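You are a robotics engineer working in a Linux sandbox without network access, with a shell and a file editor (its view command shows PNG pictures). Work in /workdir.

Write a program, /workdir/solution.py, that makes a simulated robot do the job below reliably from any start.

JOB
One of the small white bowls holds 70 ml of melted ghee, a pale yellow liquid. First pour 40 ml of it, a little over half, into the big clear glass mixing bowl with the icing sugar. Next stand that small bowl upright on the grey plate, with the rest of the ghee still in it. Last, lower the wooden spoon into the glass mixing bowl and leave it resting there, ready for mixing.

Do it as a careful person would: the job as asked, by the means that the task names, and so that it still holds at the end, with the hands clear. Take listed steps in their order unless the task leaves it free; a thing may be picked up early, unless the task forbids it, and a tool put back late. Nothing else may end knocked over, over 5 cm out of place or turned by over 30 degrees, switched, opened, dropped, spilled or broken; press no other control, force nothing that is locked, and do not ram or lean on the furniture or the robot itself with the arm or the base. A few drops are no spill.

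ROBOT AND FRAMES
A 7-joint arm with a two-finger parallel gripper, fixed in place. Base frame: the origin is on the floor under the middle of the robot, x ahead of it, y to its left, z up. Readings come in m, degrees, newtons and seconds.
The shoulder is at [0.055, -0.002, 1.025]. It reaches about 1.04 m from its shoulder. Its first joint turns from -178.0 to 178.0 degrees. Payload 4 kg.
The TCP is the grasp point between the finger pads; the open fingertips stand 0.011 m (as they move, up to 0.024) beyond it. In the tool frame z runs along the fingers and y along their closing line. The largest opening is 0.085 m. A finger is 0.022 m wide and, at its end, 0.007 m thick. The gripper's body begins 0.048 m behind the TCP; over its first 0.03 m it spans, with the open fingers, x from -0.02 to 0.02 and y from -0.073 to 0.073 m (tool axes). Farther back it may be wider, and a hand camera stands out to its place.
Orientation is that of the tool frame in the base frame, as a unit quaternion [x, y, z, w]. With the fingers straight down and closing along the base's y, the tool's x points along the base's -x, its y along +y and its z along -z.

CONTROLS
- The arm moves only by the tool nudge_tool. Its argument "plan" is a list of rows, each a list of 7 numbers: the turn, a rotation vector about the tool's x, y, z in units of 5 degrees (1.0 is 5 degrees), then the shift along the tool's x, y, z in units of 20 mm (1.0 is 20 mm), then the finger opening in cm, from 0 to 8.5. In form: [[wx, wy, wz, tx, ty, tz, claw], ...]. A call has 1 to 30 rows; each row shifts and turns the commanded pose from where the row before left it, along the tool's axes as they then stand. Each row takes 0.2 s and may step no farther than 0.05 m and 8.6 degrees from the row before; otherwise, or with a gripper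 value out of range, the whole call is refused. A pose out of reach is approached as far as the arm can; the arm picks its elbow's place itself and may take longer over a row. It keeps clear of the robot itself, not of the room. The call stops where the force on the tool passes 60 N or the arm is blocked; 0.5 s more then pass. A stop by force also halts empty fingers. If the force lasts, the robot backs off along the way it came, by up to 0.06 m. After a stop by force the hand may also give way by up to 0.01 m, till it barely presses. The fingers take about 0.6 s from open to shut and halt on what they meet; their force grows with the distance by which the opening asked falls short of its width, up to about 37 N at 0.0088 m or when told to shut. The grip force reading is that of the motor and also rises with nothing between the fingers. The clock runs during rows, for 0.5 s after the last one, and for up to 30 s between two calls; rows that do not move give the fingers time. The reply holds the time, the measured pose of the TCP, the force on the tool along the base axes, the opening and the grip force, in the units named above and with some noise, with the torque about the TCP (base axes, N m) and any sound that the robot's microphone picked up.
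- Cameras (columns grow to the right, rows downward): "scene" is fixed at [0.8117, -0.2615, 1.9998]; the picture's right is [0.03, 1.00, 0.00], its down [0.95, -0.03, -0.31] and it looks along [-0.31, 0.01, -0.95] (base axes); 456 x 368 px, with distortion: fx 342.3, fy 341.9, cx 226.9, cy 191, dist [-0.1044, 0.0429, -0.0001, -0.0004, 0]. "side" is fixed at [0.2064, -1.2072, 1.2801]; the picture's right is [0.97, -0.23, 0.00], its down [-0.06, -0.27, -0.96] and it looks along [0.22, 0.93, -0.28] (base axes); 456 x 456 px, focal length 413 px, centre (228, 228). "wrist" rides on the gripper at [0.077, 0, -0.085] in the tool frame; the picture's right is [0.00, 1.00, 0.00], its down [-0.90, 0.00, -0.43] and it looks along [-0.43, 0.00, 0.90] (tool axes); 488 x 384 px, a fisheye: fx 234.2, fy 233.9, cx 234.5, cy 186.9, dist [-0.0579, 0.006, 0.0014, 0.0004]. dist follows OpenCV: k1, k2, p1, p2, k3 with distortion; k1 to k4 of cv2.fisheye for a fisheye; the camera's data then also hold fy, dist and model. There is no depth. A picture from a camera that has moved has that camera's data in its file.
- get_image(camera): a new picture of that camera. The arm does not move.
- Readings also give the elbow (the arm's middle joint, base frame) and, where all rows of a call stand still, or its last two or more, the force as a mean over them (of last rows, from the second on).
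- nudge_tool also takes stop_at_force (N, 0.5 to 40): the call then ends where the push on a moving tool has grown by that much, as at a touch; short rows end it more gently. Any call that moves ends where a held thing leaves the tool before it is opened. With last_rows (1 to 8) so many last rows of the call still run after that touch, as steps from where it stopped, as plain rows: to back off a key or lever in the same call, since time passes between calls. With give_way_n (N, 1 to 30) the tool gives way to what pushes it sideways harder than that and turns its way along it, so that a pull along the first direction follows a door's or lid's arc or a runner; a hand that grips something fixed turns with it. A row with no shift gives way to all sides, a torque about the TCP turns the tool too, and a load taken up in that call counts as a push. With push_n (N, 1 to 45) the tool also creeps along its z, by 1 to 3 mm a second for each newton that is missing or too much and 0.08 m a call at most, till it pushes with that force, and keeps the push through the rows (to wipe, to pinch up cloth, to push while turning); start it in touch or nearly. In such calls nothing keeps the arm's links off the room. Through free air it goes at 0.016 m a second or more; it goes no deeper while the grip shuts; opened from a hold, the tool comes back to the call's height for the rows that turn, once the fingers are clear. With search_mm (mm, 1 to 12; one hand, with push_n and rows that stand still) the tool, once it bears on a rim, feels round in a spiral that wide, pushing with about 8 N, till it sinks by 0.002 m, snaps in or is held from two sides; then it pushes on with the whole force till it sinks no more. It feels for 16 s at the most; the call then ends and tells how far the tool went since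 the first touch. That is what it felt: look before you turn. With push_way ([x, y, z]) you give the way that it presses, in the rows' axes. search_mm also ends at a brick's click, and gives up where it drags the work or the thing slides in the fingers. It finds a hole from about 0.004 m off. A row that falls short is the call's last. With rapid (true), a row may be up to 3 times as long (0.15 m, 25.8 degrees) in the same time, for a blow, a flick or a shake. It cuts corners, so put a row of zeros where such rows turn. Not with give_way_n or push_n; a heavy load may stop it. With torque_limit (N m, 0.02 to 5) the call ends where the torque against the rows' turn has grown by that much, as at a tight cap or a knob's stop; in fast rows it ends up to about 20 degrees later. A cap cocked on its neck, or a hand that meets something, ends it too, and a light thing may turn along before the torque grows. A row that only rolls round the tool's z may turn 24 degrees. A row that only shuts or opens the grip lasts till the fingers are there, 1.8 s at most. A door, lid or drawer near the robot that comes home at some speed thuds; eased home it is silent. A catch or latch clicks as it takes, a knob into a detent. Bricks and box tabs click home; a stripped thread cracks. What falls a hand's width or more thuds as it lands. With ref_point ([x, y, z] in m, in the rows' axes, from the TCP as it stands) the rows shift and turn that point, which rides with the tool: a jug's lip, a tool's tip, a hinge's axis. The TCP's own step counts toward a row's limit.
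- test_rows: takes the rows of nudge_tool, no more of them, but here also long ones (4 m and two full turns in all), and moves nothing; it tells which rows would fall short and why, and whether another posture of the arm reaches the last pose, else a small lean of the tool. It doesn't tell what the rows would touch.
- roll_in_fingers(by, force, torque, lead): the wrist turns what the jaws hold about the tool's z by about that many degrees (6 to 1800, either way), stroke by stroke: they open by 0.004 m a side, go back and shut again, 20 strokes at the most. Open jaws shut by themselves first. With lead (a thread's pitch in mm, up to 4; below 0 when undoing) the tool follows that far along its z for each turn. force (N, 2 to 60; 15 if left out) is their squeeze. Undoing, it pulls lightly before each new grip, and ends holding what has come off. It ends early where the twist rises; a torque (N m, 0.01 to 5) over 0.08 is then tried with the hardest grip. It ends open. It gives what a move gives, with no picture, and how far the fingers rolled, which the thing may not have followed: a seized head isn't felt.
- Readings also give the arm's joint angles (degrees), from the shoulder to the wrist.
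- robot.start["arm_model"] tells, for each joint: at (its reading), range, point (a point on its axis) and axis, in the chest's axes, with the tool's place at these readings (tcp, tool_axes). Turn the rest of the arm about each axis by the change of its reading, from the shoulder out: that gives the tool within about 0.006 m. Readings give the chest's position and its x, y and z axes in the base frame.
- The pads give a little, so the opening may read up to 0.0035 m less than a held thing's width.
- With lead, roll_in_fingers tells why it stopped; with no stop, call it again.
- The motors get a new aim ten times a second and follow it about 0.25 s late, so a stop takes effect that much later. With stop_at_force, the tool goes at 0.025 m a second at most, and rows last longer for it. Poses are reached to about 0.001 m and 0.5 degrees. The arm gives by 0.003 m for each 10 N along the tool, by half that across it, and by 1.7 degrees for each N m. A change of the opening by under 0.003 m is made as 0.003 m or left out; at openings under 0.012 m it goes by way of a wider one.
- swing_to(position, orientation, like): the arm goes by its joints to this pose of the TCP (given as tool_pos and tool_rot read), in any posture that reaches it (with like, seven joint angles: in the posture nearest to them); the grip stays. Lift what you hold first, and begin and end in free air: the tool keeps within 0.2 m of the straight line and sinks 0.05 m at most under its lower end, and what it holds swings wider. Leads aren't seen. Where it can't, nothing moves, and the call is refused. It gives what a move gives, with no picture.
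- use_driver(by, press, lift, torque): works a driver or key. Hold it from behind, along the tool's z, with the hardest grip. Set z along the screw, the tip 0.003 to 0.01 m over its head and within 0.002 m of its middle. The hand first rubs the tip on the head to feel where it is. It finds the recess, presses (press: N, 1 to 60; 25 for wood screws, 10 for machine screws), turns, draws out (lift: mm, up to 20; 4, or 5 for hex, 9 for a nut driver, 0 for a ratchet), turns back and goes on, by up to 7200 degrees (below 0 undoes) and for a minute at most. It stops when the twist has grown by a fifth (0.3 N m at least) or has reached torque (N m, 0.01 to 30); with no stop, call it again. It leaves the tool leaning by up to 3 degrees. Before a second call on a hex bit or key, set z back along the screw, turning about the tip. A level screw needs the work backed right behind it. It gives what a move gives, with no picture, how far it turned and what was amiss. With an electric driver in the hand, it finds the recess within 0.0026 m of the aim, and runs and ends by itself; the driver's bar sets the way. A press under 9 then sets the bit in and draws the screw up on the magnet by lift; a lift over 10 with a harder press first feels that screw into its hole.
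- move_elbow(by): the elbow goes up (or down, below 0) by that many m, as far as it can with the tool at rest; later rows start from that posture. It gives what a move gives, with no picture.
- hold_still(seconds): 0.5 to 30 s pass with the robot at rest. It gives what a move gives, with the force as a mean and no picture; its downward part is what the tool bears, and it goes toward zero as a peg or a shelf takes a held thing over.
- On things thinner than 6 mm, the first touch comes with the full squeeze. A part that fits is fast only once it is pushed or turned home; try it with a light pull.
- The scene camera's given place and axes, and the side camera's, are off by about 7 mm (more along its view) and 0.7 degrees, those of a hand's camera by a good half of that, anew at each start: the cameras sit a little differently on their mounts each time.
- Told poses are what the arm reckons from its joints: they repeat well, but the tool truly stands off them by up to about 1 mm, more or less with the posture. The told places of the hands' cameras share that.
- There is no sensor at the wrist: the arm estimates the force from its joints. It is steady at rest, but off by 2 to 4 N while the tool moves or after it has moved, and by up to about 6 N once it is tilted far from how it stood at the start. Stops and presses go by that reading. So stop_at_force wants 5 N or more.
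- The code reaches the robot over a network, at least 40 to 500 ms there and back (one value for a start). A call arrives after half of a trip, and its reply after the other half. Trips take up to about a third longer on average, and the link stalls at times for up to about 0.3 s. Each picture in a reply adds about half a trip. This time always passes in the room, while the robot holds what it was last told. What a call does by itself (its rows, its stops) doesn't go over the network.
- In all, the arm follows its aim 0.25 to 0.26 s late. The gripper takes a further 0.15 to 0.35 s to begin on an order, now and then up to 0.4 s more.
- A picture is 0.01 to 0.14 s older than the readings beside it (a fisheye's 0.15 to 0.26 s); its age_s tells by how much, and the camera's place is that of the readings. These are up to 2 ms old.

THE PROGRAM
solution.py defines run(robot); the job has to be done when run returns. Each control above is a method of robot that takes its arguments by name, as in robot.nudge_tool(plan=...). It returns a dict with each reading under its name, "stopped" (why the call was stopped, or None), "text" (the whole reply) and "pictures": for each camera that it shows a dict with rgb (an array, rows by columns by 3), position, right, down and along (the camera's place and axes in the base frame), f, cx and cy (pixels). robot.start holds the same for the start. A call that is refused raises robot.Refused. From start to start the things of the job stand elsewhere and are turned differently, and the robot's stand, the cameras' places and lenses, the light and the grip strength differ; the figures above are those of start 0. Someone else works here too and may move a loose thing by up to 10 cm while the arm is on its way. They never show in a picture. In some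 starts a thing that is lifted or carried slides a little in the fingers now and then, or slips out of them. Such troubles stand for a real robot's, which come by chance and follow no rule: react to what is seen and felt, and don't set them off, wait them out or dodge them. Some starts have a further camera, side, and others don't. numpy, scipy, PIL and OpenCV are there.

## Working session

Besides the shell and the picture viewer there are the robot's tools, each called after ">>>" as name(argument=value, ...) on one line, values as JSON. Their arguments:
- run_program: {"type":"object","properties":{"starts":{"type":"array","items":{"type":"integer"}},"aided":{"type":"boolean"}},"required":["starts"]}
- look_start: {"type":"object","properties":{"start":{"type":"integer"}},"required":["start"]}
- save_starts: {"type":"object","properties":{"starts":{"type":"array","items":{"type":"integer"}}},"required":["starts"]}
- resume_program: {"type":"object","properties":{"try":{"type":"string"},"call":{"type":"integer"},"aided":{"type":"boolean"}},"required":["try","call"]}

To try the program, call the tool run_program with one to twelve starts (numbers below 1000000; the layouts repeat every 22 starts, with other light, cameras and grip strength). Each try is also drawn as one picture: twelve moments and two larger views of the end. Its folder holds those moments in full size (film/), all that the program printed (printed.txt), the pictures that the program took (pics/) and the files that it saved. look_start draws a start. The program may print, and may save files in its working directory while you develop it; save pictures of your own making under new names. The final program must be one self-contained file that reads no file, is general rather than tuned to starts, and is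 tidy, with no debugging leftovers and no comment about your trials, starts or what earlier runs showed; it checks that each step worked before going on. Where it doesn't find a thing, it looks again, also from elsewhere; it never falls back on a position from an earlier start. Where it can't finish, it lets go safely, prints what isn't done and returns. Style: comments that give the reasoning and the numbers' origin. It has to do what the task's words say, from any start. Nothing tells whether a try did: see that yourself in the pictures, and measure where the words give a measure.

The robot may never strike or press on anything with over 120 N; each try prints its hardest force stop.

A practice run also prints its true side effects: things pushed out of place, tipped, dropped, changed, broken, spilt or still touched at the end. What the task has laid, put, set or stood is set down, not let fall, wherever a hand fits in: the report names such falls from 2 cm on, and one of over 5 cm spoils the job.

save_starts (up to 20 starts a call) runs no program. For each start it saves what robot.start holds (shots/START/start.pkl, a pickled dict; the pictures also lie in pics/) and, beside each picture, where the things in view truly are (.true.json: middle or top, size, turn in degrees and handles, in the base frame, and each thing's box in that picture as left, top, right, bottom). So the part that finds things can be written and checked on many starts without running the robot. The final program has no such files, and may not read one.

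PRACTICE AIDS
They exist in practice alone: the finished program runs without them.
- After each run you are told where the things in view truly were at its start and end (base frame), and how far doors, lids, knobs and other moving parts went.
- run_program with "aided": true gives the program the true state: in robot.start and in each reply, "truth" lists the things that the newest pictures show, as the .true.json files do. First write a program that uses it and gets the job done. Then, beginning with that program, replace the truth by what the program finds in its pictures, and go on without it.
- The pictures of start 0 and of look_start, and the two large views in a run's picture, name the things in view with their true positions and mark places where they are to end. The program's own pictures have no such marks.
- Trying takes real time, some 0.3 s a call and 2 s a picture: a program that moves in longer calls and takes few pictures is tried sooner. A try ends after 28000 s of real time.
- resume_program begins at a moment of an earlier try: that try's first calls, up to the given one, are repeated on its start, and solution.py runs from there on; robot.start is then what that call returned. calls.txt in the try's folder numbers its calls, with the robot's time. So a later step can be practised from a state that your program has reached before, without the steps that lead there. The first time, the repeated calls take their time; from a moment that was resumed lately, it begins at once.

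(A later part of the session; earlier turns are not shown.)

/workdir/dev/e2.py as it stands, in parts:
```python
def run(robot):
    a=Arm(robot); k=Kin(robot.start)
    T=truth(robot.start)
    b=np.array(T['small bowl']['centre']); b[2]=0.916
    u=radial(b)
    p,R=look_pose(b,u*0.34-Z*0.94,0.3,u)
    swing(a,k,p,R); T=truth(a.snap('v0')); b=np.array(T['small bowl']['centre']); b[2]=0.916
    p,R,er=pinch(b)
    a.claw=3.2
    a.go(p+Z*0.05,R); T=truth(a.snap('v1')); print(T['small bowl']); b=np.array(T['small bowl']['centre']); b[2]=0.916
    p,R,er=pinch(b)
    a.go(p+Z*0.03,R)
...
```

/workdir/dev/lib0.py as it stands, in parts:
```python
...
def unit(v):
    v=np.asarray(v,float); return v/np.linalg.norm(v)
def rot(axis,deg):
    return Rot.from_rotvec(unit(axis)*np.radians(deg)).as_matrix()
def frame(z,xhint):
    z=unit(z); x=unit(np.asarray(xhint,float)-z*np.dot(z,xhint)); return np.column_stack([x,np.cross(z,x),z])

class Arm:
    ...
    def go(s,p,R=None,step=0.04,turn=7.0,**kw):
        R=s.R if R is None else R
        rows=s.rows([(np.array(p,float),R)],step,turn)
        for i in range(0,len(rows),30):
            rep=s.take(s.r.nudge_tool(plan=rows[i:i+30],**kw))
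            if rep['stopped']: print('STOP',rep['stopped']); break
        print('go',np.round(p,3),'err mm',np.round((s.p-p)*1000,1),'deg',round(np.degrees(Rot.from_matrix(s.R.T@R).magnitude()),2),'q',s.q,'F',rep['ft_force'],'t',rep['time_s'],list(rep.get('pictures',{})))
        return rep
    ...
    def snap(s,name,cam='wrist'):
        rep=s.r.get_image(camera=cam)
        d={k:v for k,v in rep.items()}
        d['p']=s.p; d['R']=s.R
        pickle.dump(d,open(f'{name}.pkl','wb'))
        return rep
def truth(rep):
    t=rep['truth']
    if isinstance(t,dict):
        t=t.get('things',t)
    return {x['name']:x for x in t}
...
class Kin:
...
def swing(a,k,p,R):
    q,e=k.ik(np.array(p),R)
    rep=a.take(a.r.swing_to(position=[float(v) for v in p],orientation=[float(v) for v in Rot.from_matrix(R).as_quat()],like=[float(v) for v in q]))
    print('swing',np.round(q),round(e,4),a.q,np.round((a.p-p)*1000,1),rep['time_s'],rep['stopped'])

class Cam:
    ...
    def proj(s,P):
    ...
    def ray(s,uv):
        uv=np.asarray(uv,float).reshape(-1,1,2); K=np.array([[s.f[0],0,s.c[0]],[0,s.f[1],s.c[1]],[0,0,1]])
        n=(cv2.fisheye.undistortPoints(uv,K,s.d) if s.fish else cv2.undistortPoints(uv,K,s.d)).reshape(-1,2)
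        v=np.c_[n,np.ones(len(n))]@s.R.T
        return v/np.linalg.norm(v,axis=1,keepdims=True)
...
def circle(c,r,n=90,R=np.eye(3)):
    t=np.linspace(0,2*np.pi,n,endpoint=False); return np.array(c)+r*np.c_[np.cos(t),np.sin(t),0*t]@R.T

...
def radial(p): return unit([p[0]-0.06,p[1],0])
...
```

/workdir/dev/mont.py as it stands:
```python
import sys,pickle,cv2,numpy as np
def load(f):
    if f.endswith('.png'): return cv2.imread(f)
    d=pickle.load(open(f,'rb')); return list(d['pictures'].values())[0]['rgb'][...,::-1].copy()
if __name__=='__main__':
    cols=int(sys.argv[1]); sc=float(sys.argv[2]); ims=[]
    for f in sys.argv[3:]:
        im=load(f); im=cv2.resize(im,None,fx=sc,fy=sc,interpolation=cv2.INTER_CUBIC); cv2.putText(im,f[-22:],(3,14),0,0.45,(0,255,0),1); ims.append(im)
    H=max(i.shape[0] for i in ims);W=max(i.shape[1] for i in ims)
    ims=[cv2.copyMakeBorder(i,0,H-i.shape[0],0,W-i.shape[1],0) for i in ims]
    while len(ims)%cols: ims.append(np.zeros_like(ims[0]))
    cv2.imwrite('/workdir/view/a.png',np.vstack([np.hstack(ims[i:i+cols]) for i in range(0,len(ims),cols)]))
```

View /workdir/view/a.png

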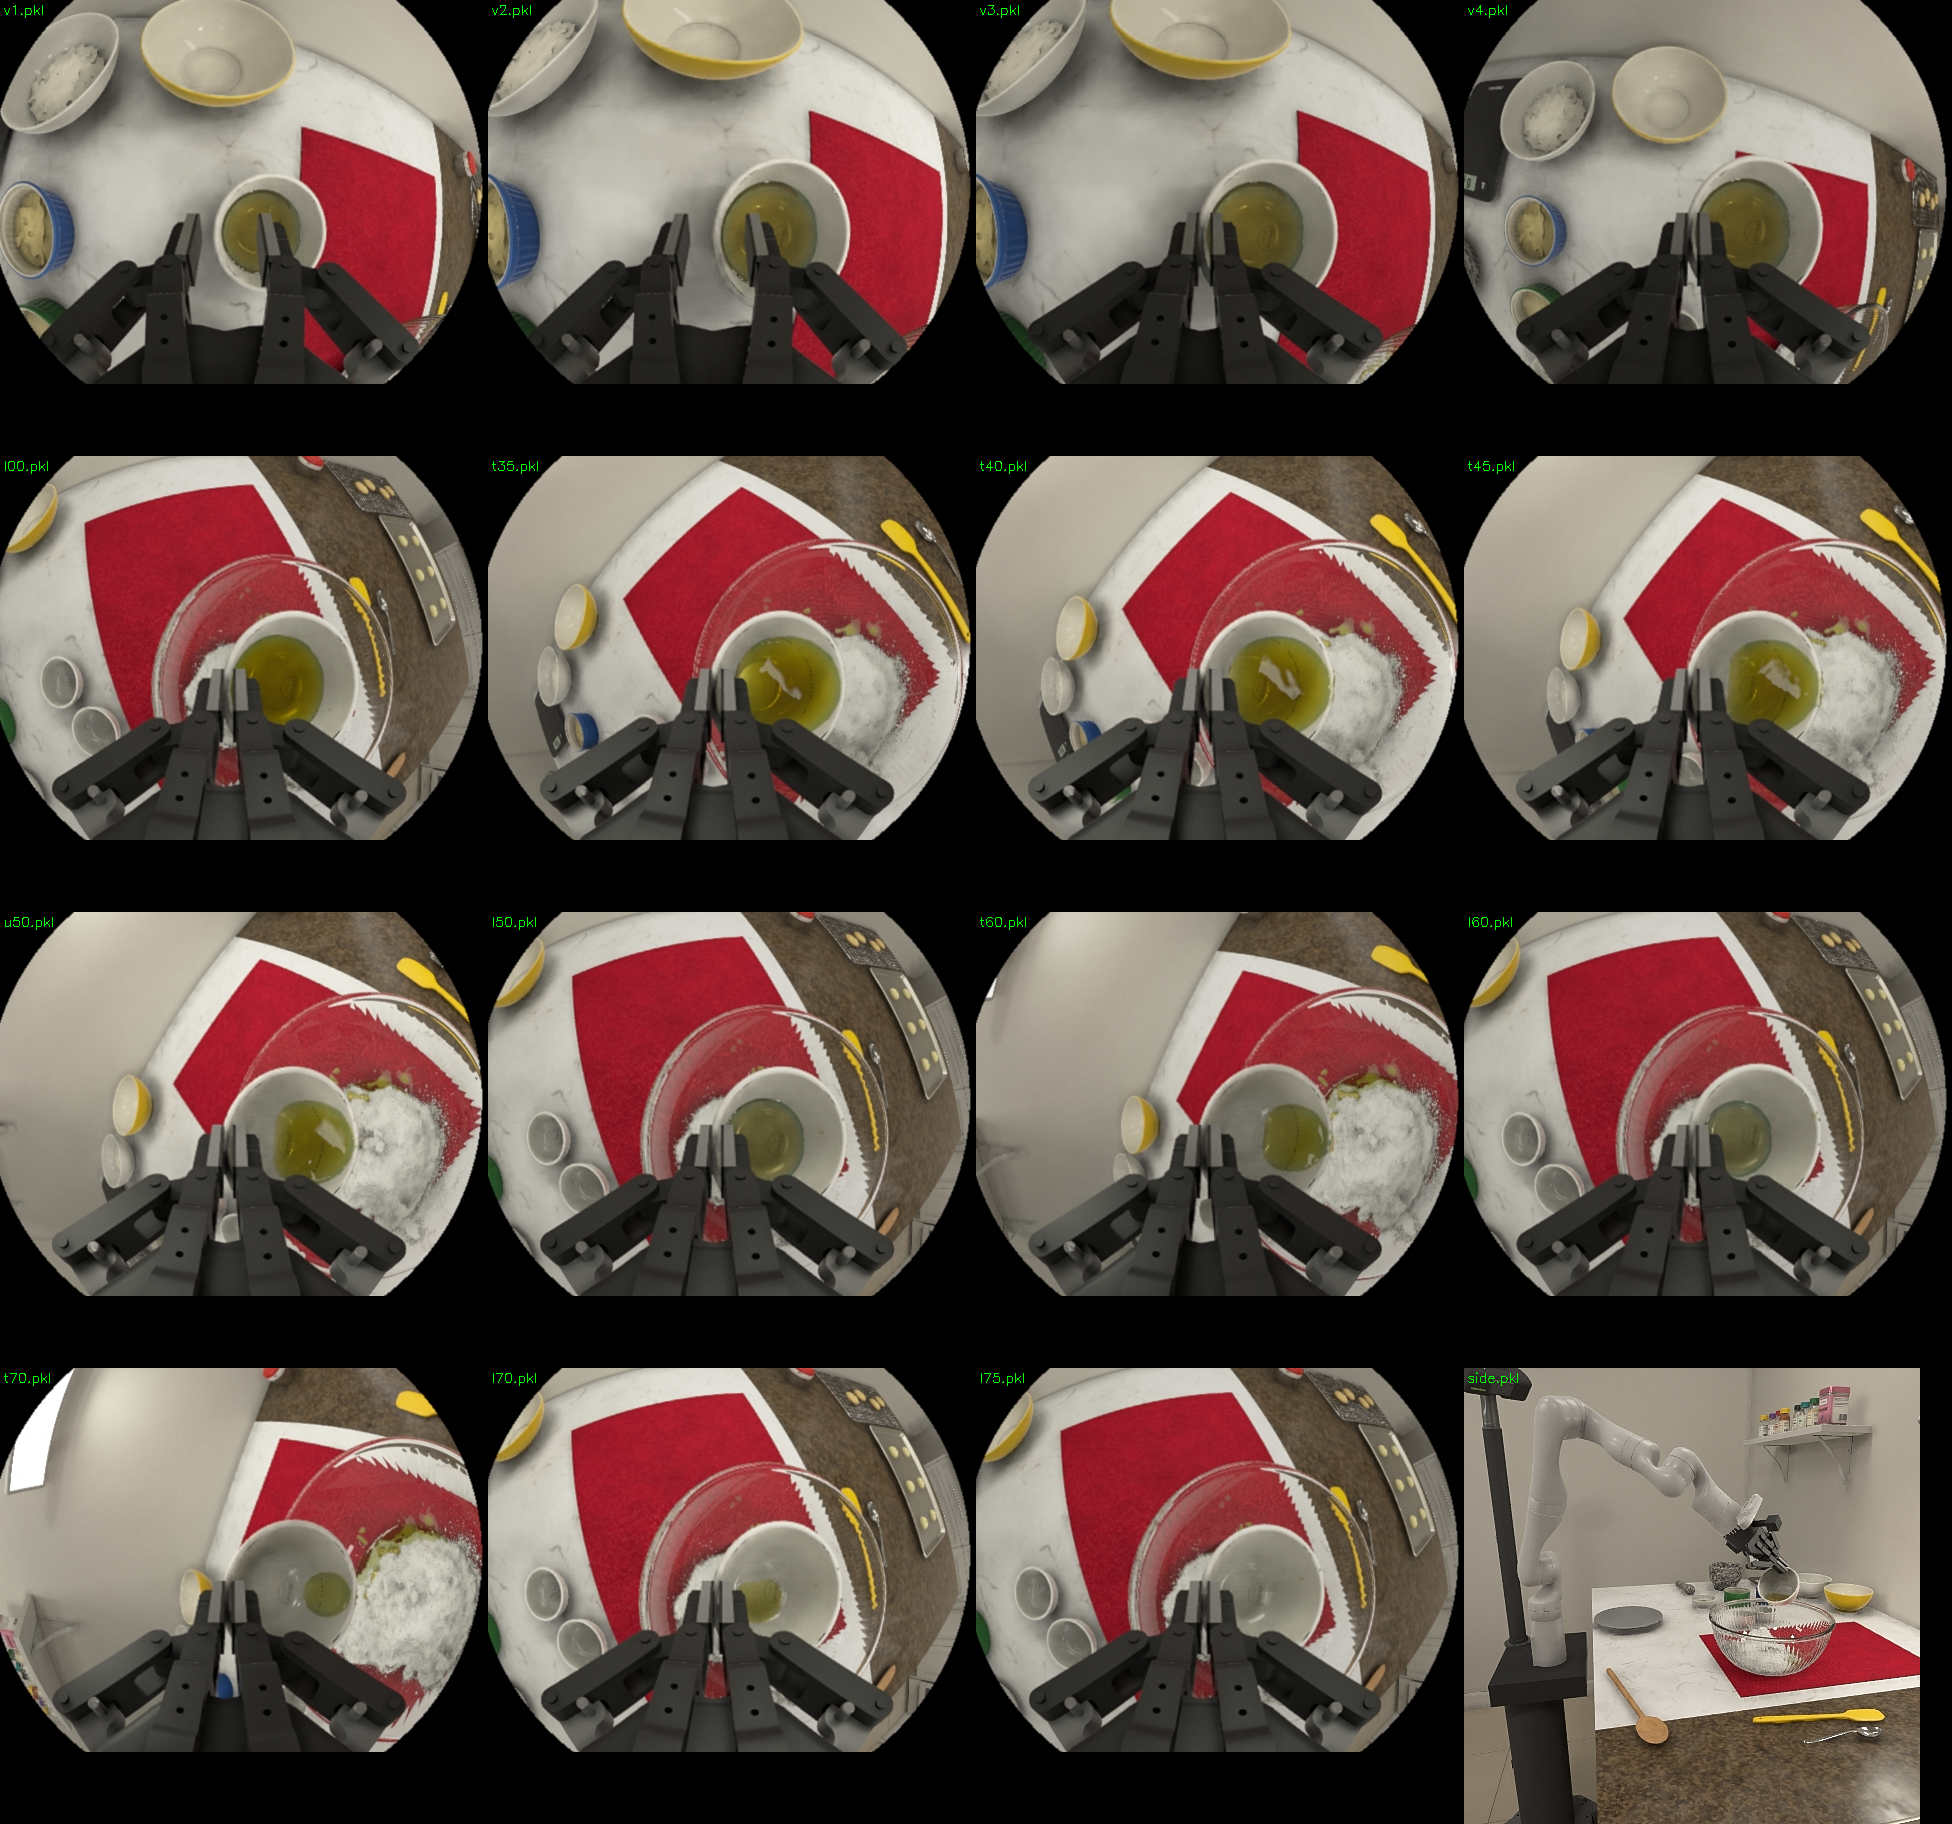

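```bash
cd /workdir; ls -l --time-style=full-iso runs/005_start0/*.pkl runs/005_start0/solution.py | awk '{print $7,$9}' | head -8; cat > dev/crop.py <<'EOF'
import sys,cv2,numpy as np
sys.path.insert(0,'/workdir/dev')
from mont import load
cols=int(sys.argv[1]); sc=float(sys.argv[2]); x0,y0,x1,y1=map(int,sys.argv[3:7]); ims=[]
for f in sys.argv[7:]:
    im=cv2.resize(load(f)[y0:y1,x0:x1],None,fx=sc,fy=sc,interpolation=cv2.INTER_CUBIC); cv2.putText(im,f[-22:],(3,14),0,0.45,(0,255,0),1); ims.append(im)
while len(ims)%cols: ims.append(np.zeros_like(ims[0]))
cv2.imwrite('/workdir/view/a.png',np.vstack([np.hstack(ims[i:i+cols]) for i in range(0,len(ims),cols)]))
EOF
cd runs/005_start0; python3 ../../dev/crop.py 4 2.8 210 145 375 305 l35.pkl l45.pkl l55.pkl l65.pkl u40.pkl u45.pkl u55.pkl u65.pkl
```

```text
14:37:10.034975974 runs/005_start0/l00.pkl
14:38:16.009431122 runs/005_start0/l35.pkl
14:40:36.530569061 runs/005_start0/l40.pkl
14:44:01.358457655 runs/005_start0/l45.pkl
14:47:16.721315459 runs/005_start0/l50.pkl
14:49:53.237460530 runs/005_start0/l55.pkl
14:52:54.391170880 runs/005_start0/l60.pkl
14:55:15.233642618 runs/005_start0/l65.pkl
```

View /workdir/view/a.png

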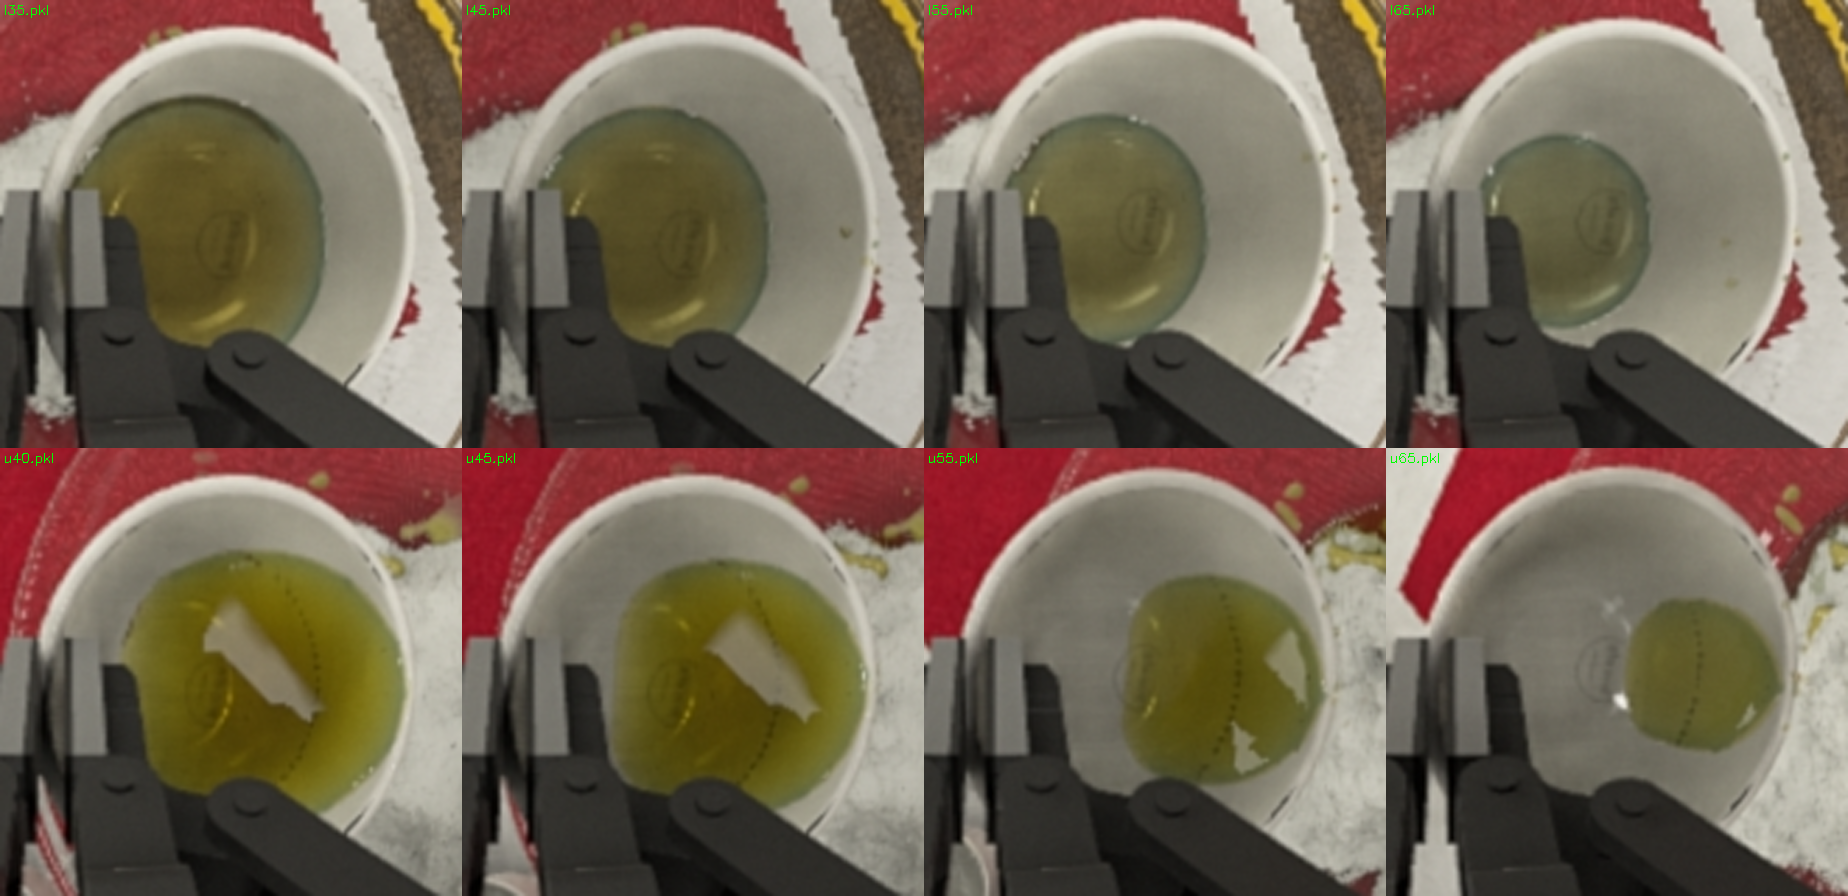

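```bash
cd /workdir; cat > dev/t2.py <<'EOF'
import sys; sys.path.insert(0,'/workdir/dev')
from lib0 import *
from scipy.ndimage import map_coordinates
from scipy.optimize import least_squares
from scipy.interpolate import PchipInterpolator
np.set_printoptions(suppress=True,linewidth=200)
def samp(img,uv): return map_coordinates(img,[uv[...,1],uv[...,0]],order=1,mode='nearest')
def normals(u):
    t=np.roll(u,-1,0)-np.roll(u,1,0); nn=np.c_[t[:,1],-t[:,0]]; nn/=np.linalg.norm(nn,axis=1)[:,None]+1e-9
    return -nn if np.mean(np.sum(nn*(u-u.mean(0)),1))<0 else nn
def edge(img,u,w,kind):
    nn=normals(u)
    s=np.arange(-w,w+.01,0.1); U=u[:,None]+s[None,:,None]*nn[:,None]
    if kind=='ridge': g=samp(img,U)*2-samp(img,U+3*nn[:,None])-samp(img,U-3*nn[:,None])
    else: g=kind*(samp(img,U+1*nn[:,None])-samp(img,U-1*nn[:,None]))
    from scipy.ndimage import gaussian_filter1d
    g=gaussian_filter1d(g,4,axis=1)
    k=g.argmax(1); return U[np.arange(len(u)),k],nn,g.max(1)
KD=np.array([0,0.013,0.026,0.034,0.040,0.045,0.048,0.0505])
def prof(kr,bot):
    d=KD.copy(); d[-3:]+=(bot-KD[-1])*np.array([0.3,0.7,1])
    P=PchipInterpolator(np.arange(len(d)),np.c_[d,kr])(np.linspace(0,len(d)-1,60))
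    return np.vstack([P,[bot+1e-5,0]])
def pool(c,R,pr,level,n=90):
    # outline of the plane z=level in the cavity
    up=R[2]; h=level-c[2]
    e1=unit(np.cross(up,[0,1,0.01])); e2=np.cross(up,e1)
    S=(np.stack([pr[:,1,None]*np.cos(A),pr[:,1,None]*np.sin(A),-pr[:,0,None]+0*A],-1)).reshape(-1,3)
    low=S[(S@up).argmin()]; o=low+up*(h-low@up); 
    t=np.linspace(0,2*np.pi,n,endpoint=False); D=np.cos(t)[:,None]*e1+np.sin(t)[:,None]*e2
    lo=np.zeros(n); hi=np.full(n,0.1)
    for i in range(24):
        m=(lo+hi)/2; P=o+D*m[:,None]; ins=(np.hypot(P[:,0],P[:,1])<np.interp(-P[:,2],pr[:,0],pr[:,1],right=-1))&(P[:,2]<0.003)
        lo=np.where(ins,m,lo); hi=np.where(ins,hi,m)
    return c+(o+D*lo[:,None])@R.T
A=np.linspace(0,2*np.pi,36,endpoint=False)
def volume(R,pr,h):
    up=R[2]; s=np.hypot(up[0],up[1])+1e-9; d=np.linspace(0,pr[-1,0],400); r=np.interp(d,pr[:,0],pr[:,1])+1e-9
    x=np.clip((h+d*up[2])/s/r,-1,1)
    return np.trapezoid(r*r*(np.pi-np.arccos(x)+x*np.sqrt(1-x*x)),d)*1e6
def level_for(R,pr,V):
    lo,hi=-0.07,0.0
    for i in range(25):
        m=(lo+hi)/2
        if volume(R,pr,m)>V: hi=m
        else: lo=m
    return lo
def gripmask(cam):
    g=cam.rgb.max(2); m=np.zeros(g.shape,np.uint8)
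    cv2.fillPoly(m,[np.array([[190,208],[250,208],[263,220],[268,260],[300,258],[420,330],[420,384],[190,384]])],1); return m
if __name__=='__main__':
  D='/workdir/runs/005_start0/'
  d=pickle.load(open(D+'v3.pkl','rb')); b=np.array([0.826,-0.154,0.9157]); Rtb=d['R'].T@frame(Z,[0,-1,0]); ptb=d['R'].T@(b-d['p'])
  V={35:70,40:64,45:53,50:42,55:31,60:21,65:12,70:5}
  items=[]
  kr=np.array([0.0448,0.0418,0.0375,0.034,0.030,0.025,0.020,0.012]); bot=0.0505
  x=np.zeros(5)
  for th in V:
    for kind in 'ul':
        d=pickle.load(open(D+f'{kind}{th}.pkl','rb')); cam=Cam(d['pictures']['wrist']); cam.o=cam.o+cam.R@[0,-0.0004,-0.0041]
        c0=d['p']+d['R']@ptb; R0=d['R']@Rtb
        it=dict(cam=cam,c0=c0,R0=R0,name=f'{kind}{th}',th=th,m=gripmask(cam),truth=truth(d)['small bowl'])
        img=cam.rgb[...,2].astype(float)
        def pose(x,it=it): return it['c0']+it['R0']@x[:3],it['R0']@Rot.from_rotvec([x[3]*20,x[4]*20,0]).as_matrix()
        it['pose']=pose
        for w in (7,4,2):
            c,R=pose(x); u=cam.proj(circle(c,0.0462,120,R)); e,nn,g=edge(img,u,w,'ridge'); ok=(samp(it['m'].astype(float),e)<0.5)&(g>20)
            def f(x):
                c,R=pose(x); return np.r_[np.sum((cam.proj(circle(c,0.0462,120,R))-e)*nn,1)[ok],x*[100,100,100,200,200]]
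            x=least_squares(f,x,loss='cauchy',f_scale=0.5,x_scale=0.001).x
        it['x']=x.copy(); it['rim']=(e,nn,ok); c,R=pose(x)
        print(it['name'],(x*[1000,1000,1000,20*57.3,20*57.3]).round(1),'tilt',np.degrees(np.arccos(R[2,2])).round(1),it['truth']['tilt'],(c-R[:,2]*0.028).round(4),it['truth']['centre'])
        items.append(it)
  Vs=np.array(list(V.values()),float); ths=list(V)
  for w in (9,6,4,2.5,2):
    pr=prof(kr,bot)
    for it in items:
        c,R=it['pose'](it['x']); cam=it['cam']; u=cam.proj(pool(c,R,pr,c[2]+level_for(R,pr,Vs[ths.index(it['th'])])))
        I=cam.rgb.astype(float); e,nn,g=edge(I[...,2]-(0.5*I[...,1] if it['name'][0]=='u' else 0),u,w,1)
        dd=cam.ray(e); P=cam.o+dd*(((c-cam.o)@R[:,2])/(dd@R[:,2]))[:,None]
        it['liq']=(e,nn,(samp(it['m'].astype(float),e)<0.5)&(g>5)&(np.linalg.norm(P-c,axis=1)<0.0415))
    def F(y):
        pr=prof(y[:8],y[8]); out=[(y[:8]-kr)*100,[(y[0]-0.0448)*3000]]
        for i,it in enumerate(items):
            x=y[17+5*i:22+5*i]; c,R=it['pose'](x); cam=it['cam']; e,nn,ok=it['rim']
            out.append(np.sum((cam.proj(circle(c,0.0462,120,R))-e)*nn,1)[ok]); e,nn,ok=it['liq']
            out.append(np.sum((cam.proj(pool(c,R,pr,c[2]+level_for(R,pr,y[9+ths.index(it['th'])]*2000)))-e)*nn,1)[ok])
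        return np.concatenate(out)
    y=np.r_[kr,bot,Vs/2000,np.concatenate([it['x'] for it in items])]
    for k in range(3):
        r=F(y); J=np.column_stack([(F(y+1e-4*np.eye(len(y))[j])-r)/1e-4 for j in range(len(y))]); W=1/(1+(r/(0.25*w))**2)
        y-=np.linalg.solve(J.T@(J*W[:,None])+1e4*np.eye(len(y)),J.T@(W*r))
    kr=y[:8];bot=y[8];Vs=y[9:17]*2000
    for i,it in enumerate(items): it['x']=y[17+5*i:22+5*i]
    print((kr*1000).round(1),round(bot*1000,1),Vs.round(1),np.median(np.abs(r)),flush=True)
  pr=prof(kr,bot); ims=[]; np.save('/workdir/dev/prof.npy',pr)
  for it in items:
    c,R=it['pose'](it['x']); cam=it['cam']; S=2.8; v=Vs[ths.index(it['th'])]
    print(it['name'],(it['x']*[1000,1000,1000,20*57.3,20*57.3]).round(1),'tilt',np.degrees(np.arccos(R[2,2])).round(1),it['truth']['tilt'],'V',v.round(1),'cap',volume(R,pr,-0.0448*np.hypot(R[2,0],R[2,1])).round(1),'head mm',(1000*(level_for(R,pr,v)+0.0448*np.hypot(R[2,0],R[2,1]))).round(1))
    im=cv2.resize(cam.rgb[145:305,210:375,::-1],None,fx=S,fy=S,interpolation=cv2.INTER_CUBIC)
    for p in np.vstack([cam.proj(circle(c,0.0462,60,R)),cam.proj(pool(c,R,pr,c[2]+level_for(R,pr,v),60))]): cv2.circle(im,tuple(((p-[210,145]+0.5)*S-0.5).round().astype(int)),1,(255,0,0),-1)
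    ims.append(im)
  cv2.imwrite('/workdir/view/a.png',np.vstack([np.hstack(ims[i:i+4]) for i in range(0,16,4)]))
EOF
time python3 dev/t2.py
```

```text
u35 [-6.7  1.   1.9  4.5  3.2] tilt 38.2 34 [ 0.6262 -0.3497  1.0192] [0.623, -0.352, 1.011]
l35 [-4.2  2.4 -2.2  2.6  0.5] tilt 2.7 3 [ 0.6092 -0.3493  1.0096] [0.607, -0.352, 1.009]
u40 [-6.2  2.2  0.5  3.6  1.9] tilt 41.3 39 [ 0.6278 -0.3527  1.0224] [0.624, -0.354, 1.015]
l40 [-1.5  3.7 -4.6  0.1  0.2] tilt 0.5 3 [ 0.6087 -0.3512  1.0076] [0.607, -0.352, 1.009]
u45 [-5.1  2.2 -0.8  4.1  1.6] tilt 46.1 44 [ 0.6284 -0.3549  1.0261] [0.625, -0.356, 1.02]
l45 [-0.7  3.9 -4.9 -0.3 -0.2] tilt 0.7 3 [ 0.608  -0.352   1.0065] [0.606, -0.352, 1.008]
u50 [-5.4  2.5 -1.9  4.   0.7] tilt 50.4 49 [ 0.6295 -0.3581  1.0295] [0.626, -0.358, 1.024]
l50 [-3.8  2.3 -1.1  2.4  0.3] tilt 2.3 3 [ 0.6087 -0.3491  1.0102] [0.606, -0.352, 1.009]
u55 [-6.   3.4 -2.   6.5  1.9] tilt 56.3 54 [ 0.6311 -0.3626  1.0359] [0.628, -0.362, 1.029]
l55 [-3.2  4.8 -5.   5.9  0.2] tilt 5.9 7 [ 0.6128 -0.3518  1.0063] [0.61, -0.354, 1.006]
u60 [-4.9  4.5 -3.8  8.2  1.8] tilt 61.0 59 [ 0.6327 -0.3661  1.0395] [0.63, -0.365, 1.032]
l60 [-0.6  6.7 -8.1  3.5 -0.6] tilt 3.7 7 [ 0.6122 -0.3548  1.0036] [0.611, -0.355, 1.005]
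u65 [-2.7  8.3 -8.6  1.6 -8.5] tilt 56.3 63 [ 0.6322 -0.3688  1.0336] [0.63, -0.368, 1.035]
l65 [-0.9  6.9 -8.6  3.6 -0.5] tilt 3.4 7 [ 0.6116 -0.3543  1.0036] [0.61, -0.355, 1.005]
u70 [-6.6  4.5 -1.6  6.2  0.4] tilt 70.2 69 [ 0.6285 -0.373   1.0478] [0.629, -0.371, 1.039]
l70 [  0.4   7.1 -11.9   3.6   0.6] tilt 3.5 7 [ 0.6125 -0.3565  1.0004] [0.611, -0.356, 1.003]
[42.6 41.  36.9 33.3 29.4 23.7 17.9  3. ] 46.9 [59.7 52.3 39.5 27.3 18.  11.2  6.1  1.5] 0.41689747790401727
[ 42.5  40.8  36.8  33.1  29.4  22.8  18.4 -10.6] 47.1 [59.5 50.9 38.9 26.6 17.  10.7  6.4  1.4] 0.34911612542931547
[ 42.3  40.7  36.7  33.   29.3  21.8  19.1 -10.7] 46.7 [59.7 51.7 38.5 26.7 17.1 10.6  6.4  1.4] 0.3374970574365208
[42.5 40.8 36.8 33.  29.5 22.5 20.1 -8.7] 46.7 [59.2 51.6 38.3 26.3 17.1 10.7  6.5  1.5] 0.3126881909006275
[42.6 40.9 36.8 33.1 29.6 22.7 20.6 -9.7] 46.5 [59.1 51.5 38.6 26.6 17.2 10.7  6.5  1.5] 0.2863864401253218
u35 [-5.1  2.5 -1.5  3.5  1. ] tilt 36.0 34 V 59.1 cap 50.7 head mm 1.9
l35 [-2.1  4.3 -4.2 -0.5  0.5] tilt 0.7 3 V 59.1 cap 191.6 head mm -25.8
u40 [-5.4  3.  -1.5  3.2  0.4] tilt 39.8 39 V 51.5 cap 40.0 head mm 2.8
l40 [-1.1  4.1 -4.8 -0.6  0.2] tilt 0.9 3 V 51.5 cap 191.1 head mm -27.6
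u45 [-4.7  2.6 -1.9  3.7  0.7] tilt 45.1 44 V 38.6 cap 27.4 head mm 3.2
l45 [-0.6  4.  -4.8 -0.5  0.1] tilt 0.8 3 V 38.6 cap 191.1 head mm -30.9
u50 [-5.4  2.5 -1.5  3.4  1.1] tilt 50.8 49 V 26.6 cap 17.3 head mm 3.2
l50 [-1.4  4.7 -4.1 -0.9 -0.3] tilt 1.0 3 V 26.6 cap 190.4 head mm -34.2
u55 [-5.3  4.1 -3.2  5.5  1.2] tilt 55.7 54 V 17.2 cap 10.5 head mm 2.8
l55 [-1.4  6.4 -7.2  3.6 -0.5] tilt 3.7 7 V 17.2 cap 178.5 head mm -35.0
u60 [-4.2  5.3 -5.3  7.8  1.2] tilt 60.4 59 V 10.7 cap 5.7 head mm 2.6
l60 [ 0.3  7.8 -9.6  1.9 -1.5] tilt 2.5 7 V 10.7 cap 183.8 head mm -38.2
u65 [-4.4  6.1 -6.2  5.8 -2.7] tilt 61.7 63 V 6.5 cap 4.6 head mm 1.2
l65 [-0.8  7.1 -8.   2.6  0.6] tilt 2.5 7 V 6.5 cap 183.7 head mm -39.9
u70 [-5.   5.9 -3.7  4.7 -0.1] tilt 69.8 69 V 1.5 cap 0.4 head mm 1.4
l70 [-1.7  5.3 -8.9  6.1  1.7] tilt 6.2 7 V 1.5 cap 167.6 head mm -39.8
real	0m29.092s
user	0m30.523s
sys	0m0.135s
```

```bash
cd /workdir; python3 - <<'EOF'
import sys; sys.path.insert(0,'/workdir/dev')
from lib0 import *
best=[]
for s in range(40):
    d=pickle.load(open(f'shots/{s}/start.pkl','rb')); c=Cam(d['pictures']['side']); R=Rot.from_quat(d['tool_rot']).as_matrix(); p=np.array(d['tool_pos'])
    v=unit(p-R[:,2]*0.1-c.o); u=c.proj(p-R[:,2]*0.1)
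    if 50<u[0]<400 and 60<u[1]<400: best.append((abs(v@R[:,1]),abs(v@R[:,0]),s,np.linalg.norm(p-c.o)))
ims=[]
for ax,lst in ((0,sorted(best)[-2:]),(1,sorted(best,key=lambda b:b[1])[-1:])):
  for b in lst:
    print(b); d=pickle.load(open(f'shots/{b[2]}/start.pkl','rb')); c=Cam(d['pictures']['side']); R=Rot.from_quat(d['tool_rot']).as_matrix(); p=np.array(d['tool_pos'])
    a,z=np.meshgrid(np.arange(-0.14,0.14,0.0005),np.arange(-0.3,0.05,0.0005))
    U=c.proj(p+a[...,None]*R[:,ax]+z[...,None]*R[:,2]).astype(np.float32)
    im=cv2.remap(c.rgb[...,::-1],U[...,0],U[...,1],cv2.INTER_CUBIC).copy()
    for x in range(0,560,40):
        for y in range(0,700,40): cv2.circle(im,(x,y),1,(0,0,255) if (x==280 or y==600) else (0,255,0),-1)
    ims.append(im)
cv2.imwrite('view/a.png',np.hstack(ims))
EOF
```

```text
(np.float64(0.9985891230484732), np.float64(0.03151413237992771), 32, np.float64(0.9305520619503241))
(np.float64(0.9999510021517163), np.float64(0.003638028779633591), 2, np.float64(1.1820271443583688))
(np.float64(0.08741766419849965), np.float64(0.9934215846498604), 20, np.float64(0.8012476895442507))
```

View /workdir/view/a.png

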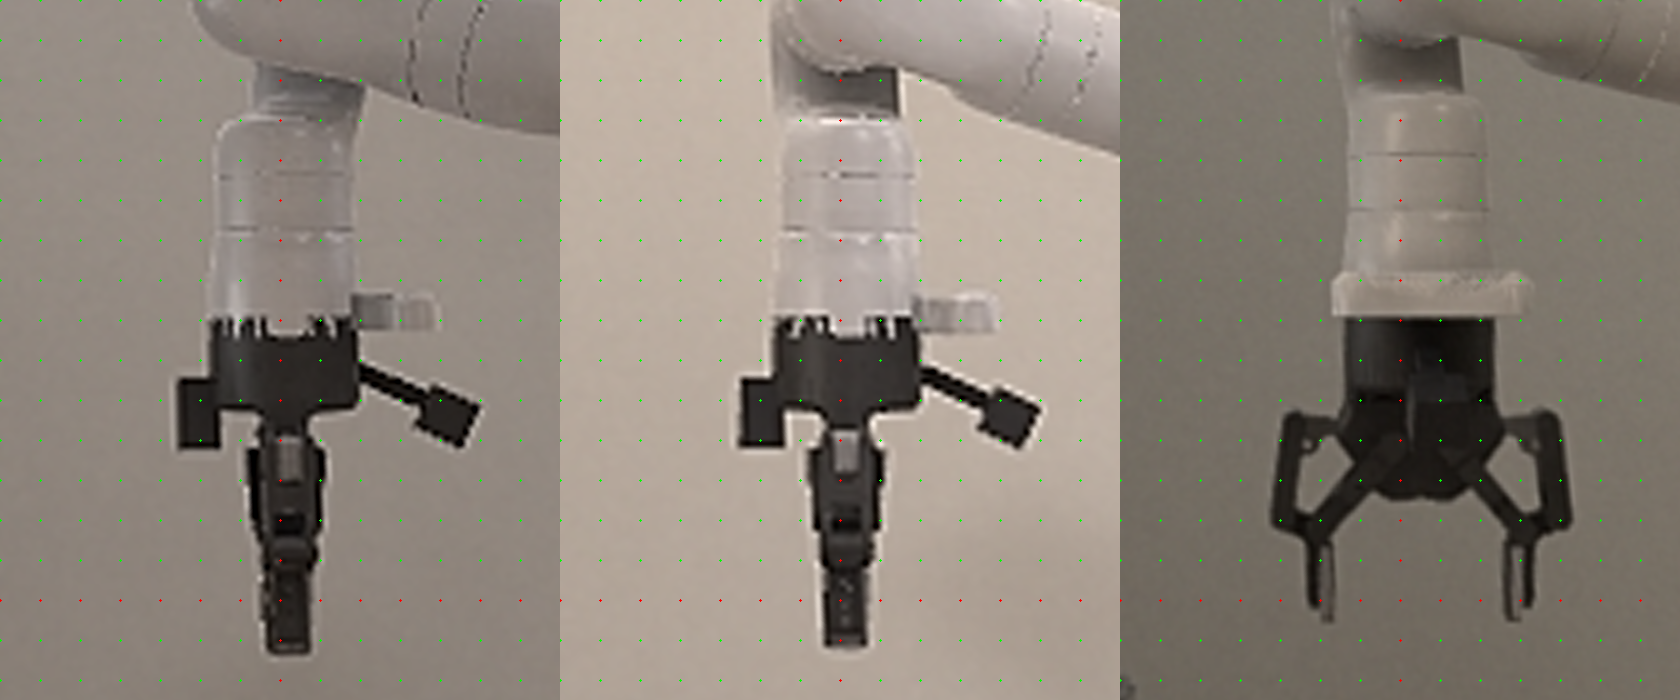

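```bash
cd /workdir; cat > dev/e3.py <<'EOF'
def run(robot):
    a=Arm(robot); k=Kin(robot.start)
    T=truth(robot.start)
    s=T['wooden spoon']; c=np.array(s['centre']); h=rot(Z,s['yaw'])@[1,0,0]
    g=np.radians(30); z=-Z*np.cos(g)+h*np.sin(g); R=frame(z,h)
    grip=c-h*0.04; grip[2]=0.866
    tip=0.024*np.cos(g)+0.011*np.sin(g)
    p=grip-z*0.016; p[2]=0.86+0.0015+tip
    swing(a,k,p+Z*0.22,R); T=truth(a.snap('s0'))
    a.claw=4; a.go(p+Z*0.06,R); T=truth(a.snap('s1')); print(T['wooden spoon'])
    a.go(p+Z*0.02,R); a.go(p,R,step=0.01,stop_at_force=6); a.snap('s2'); a.grip(0,1)
    S=frame(Z,h); Rts=a.R.T@S; pts=a.R.T@(c-a.p)
    a.go(p+Z*0.25,R,step=0.03); T=truth(a.snap('s3')); print(T['wooden spoon'])
    m=np.array(T['mixing bowl']['centre']) if 'mixing bowl' in T else np.array(truth(robot.start)['mixing bowl']['centre'])
    u=radial(m); pit=28
    S=frame(Z,u)@rot([0,1,0],pit)
    rim=np.array([m[0],m[1],0.977+0.008])-u*0.135
    cc=rim+S[:,0]*(0.19-0.15)
    R=S@Rts.T; p=cc-R@pts
    swing(a,k,p+Z*0.15,R); print(truth(a.snap('s4'))['wooden spoon'])
    a.go(p+Z*0.06,R)
    for dz in (0.045,0.03,0.015,0.0,-0.01):
        rep=a.go(p+Z*dz,R,step=0.01,stop_at_force=5); print(dz,truth(a.snap(f'd{dz}'))['wooden spoon'],(cc+Z*dz).round(3))
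        if rep['stopped']: break
    a.snap('side','side')
    a.grip(3,4); print(truth(a.snap('s5'))['wooden spoon'])
    a.go(a.p-a.R[:,2]*0.05); a.go(a.p+Z*0.1); print(truth(a.snap('s6'))['wooden spoon']); a.snap('side2','side')
EOF
cat dev/lib0.py dev/e3.py > solution.py
```

```text
(no output)
```

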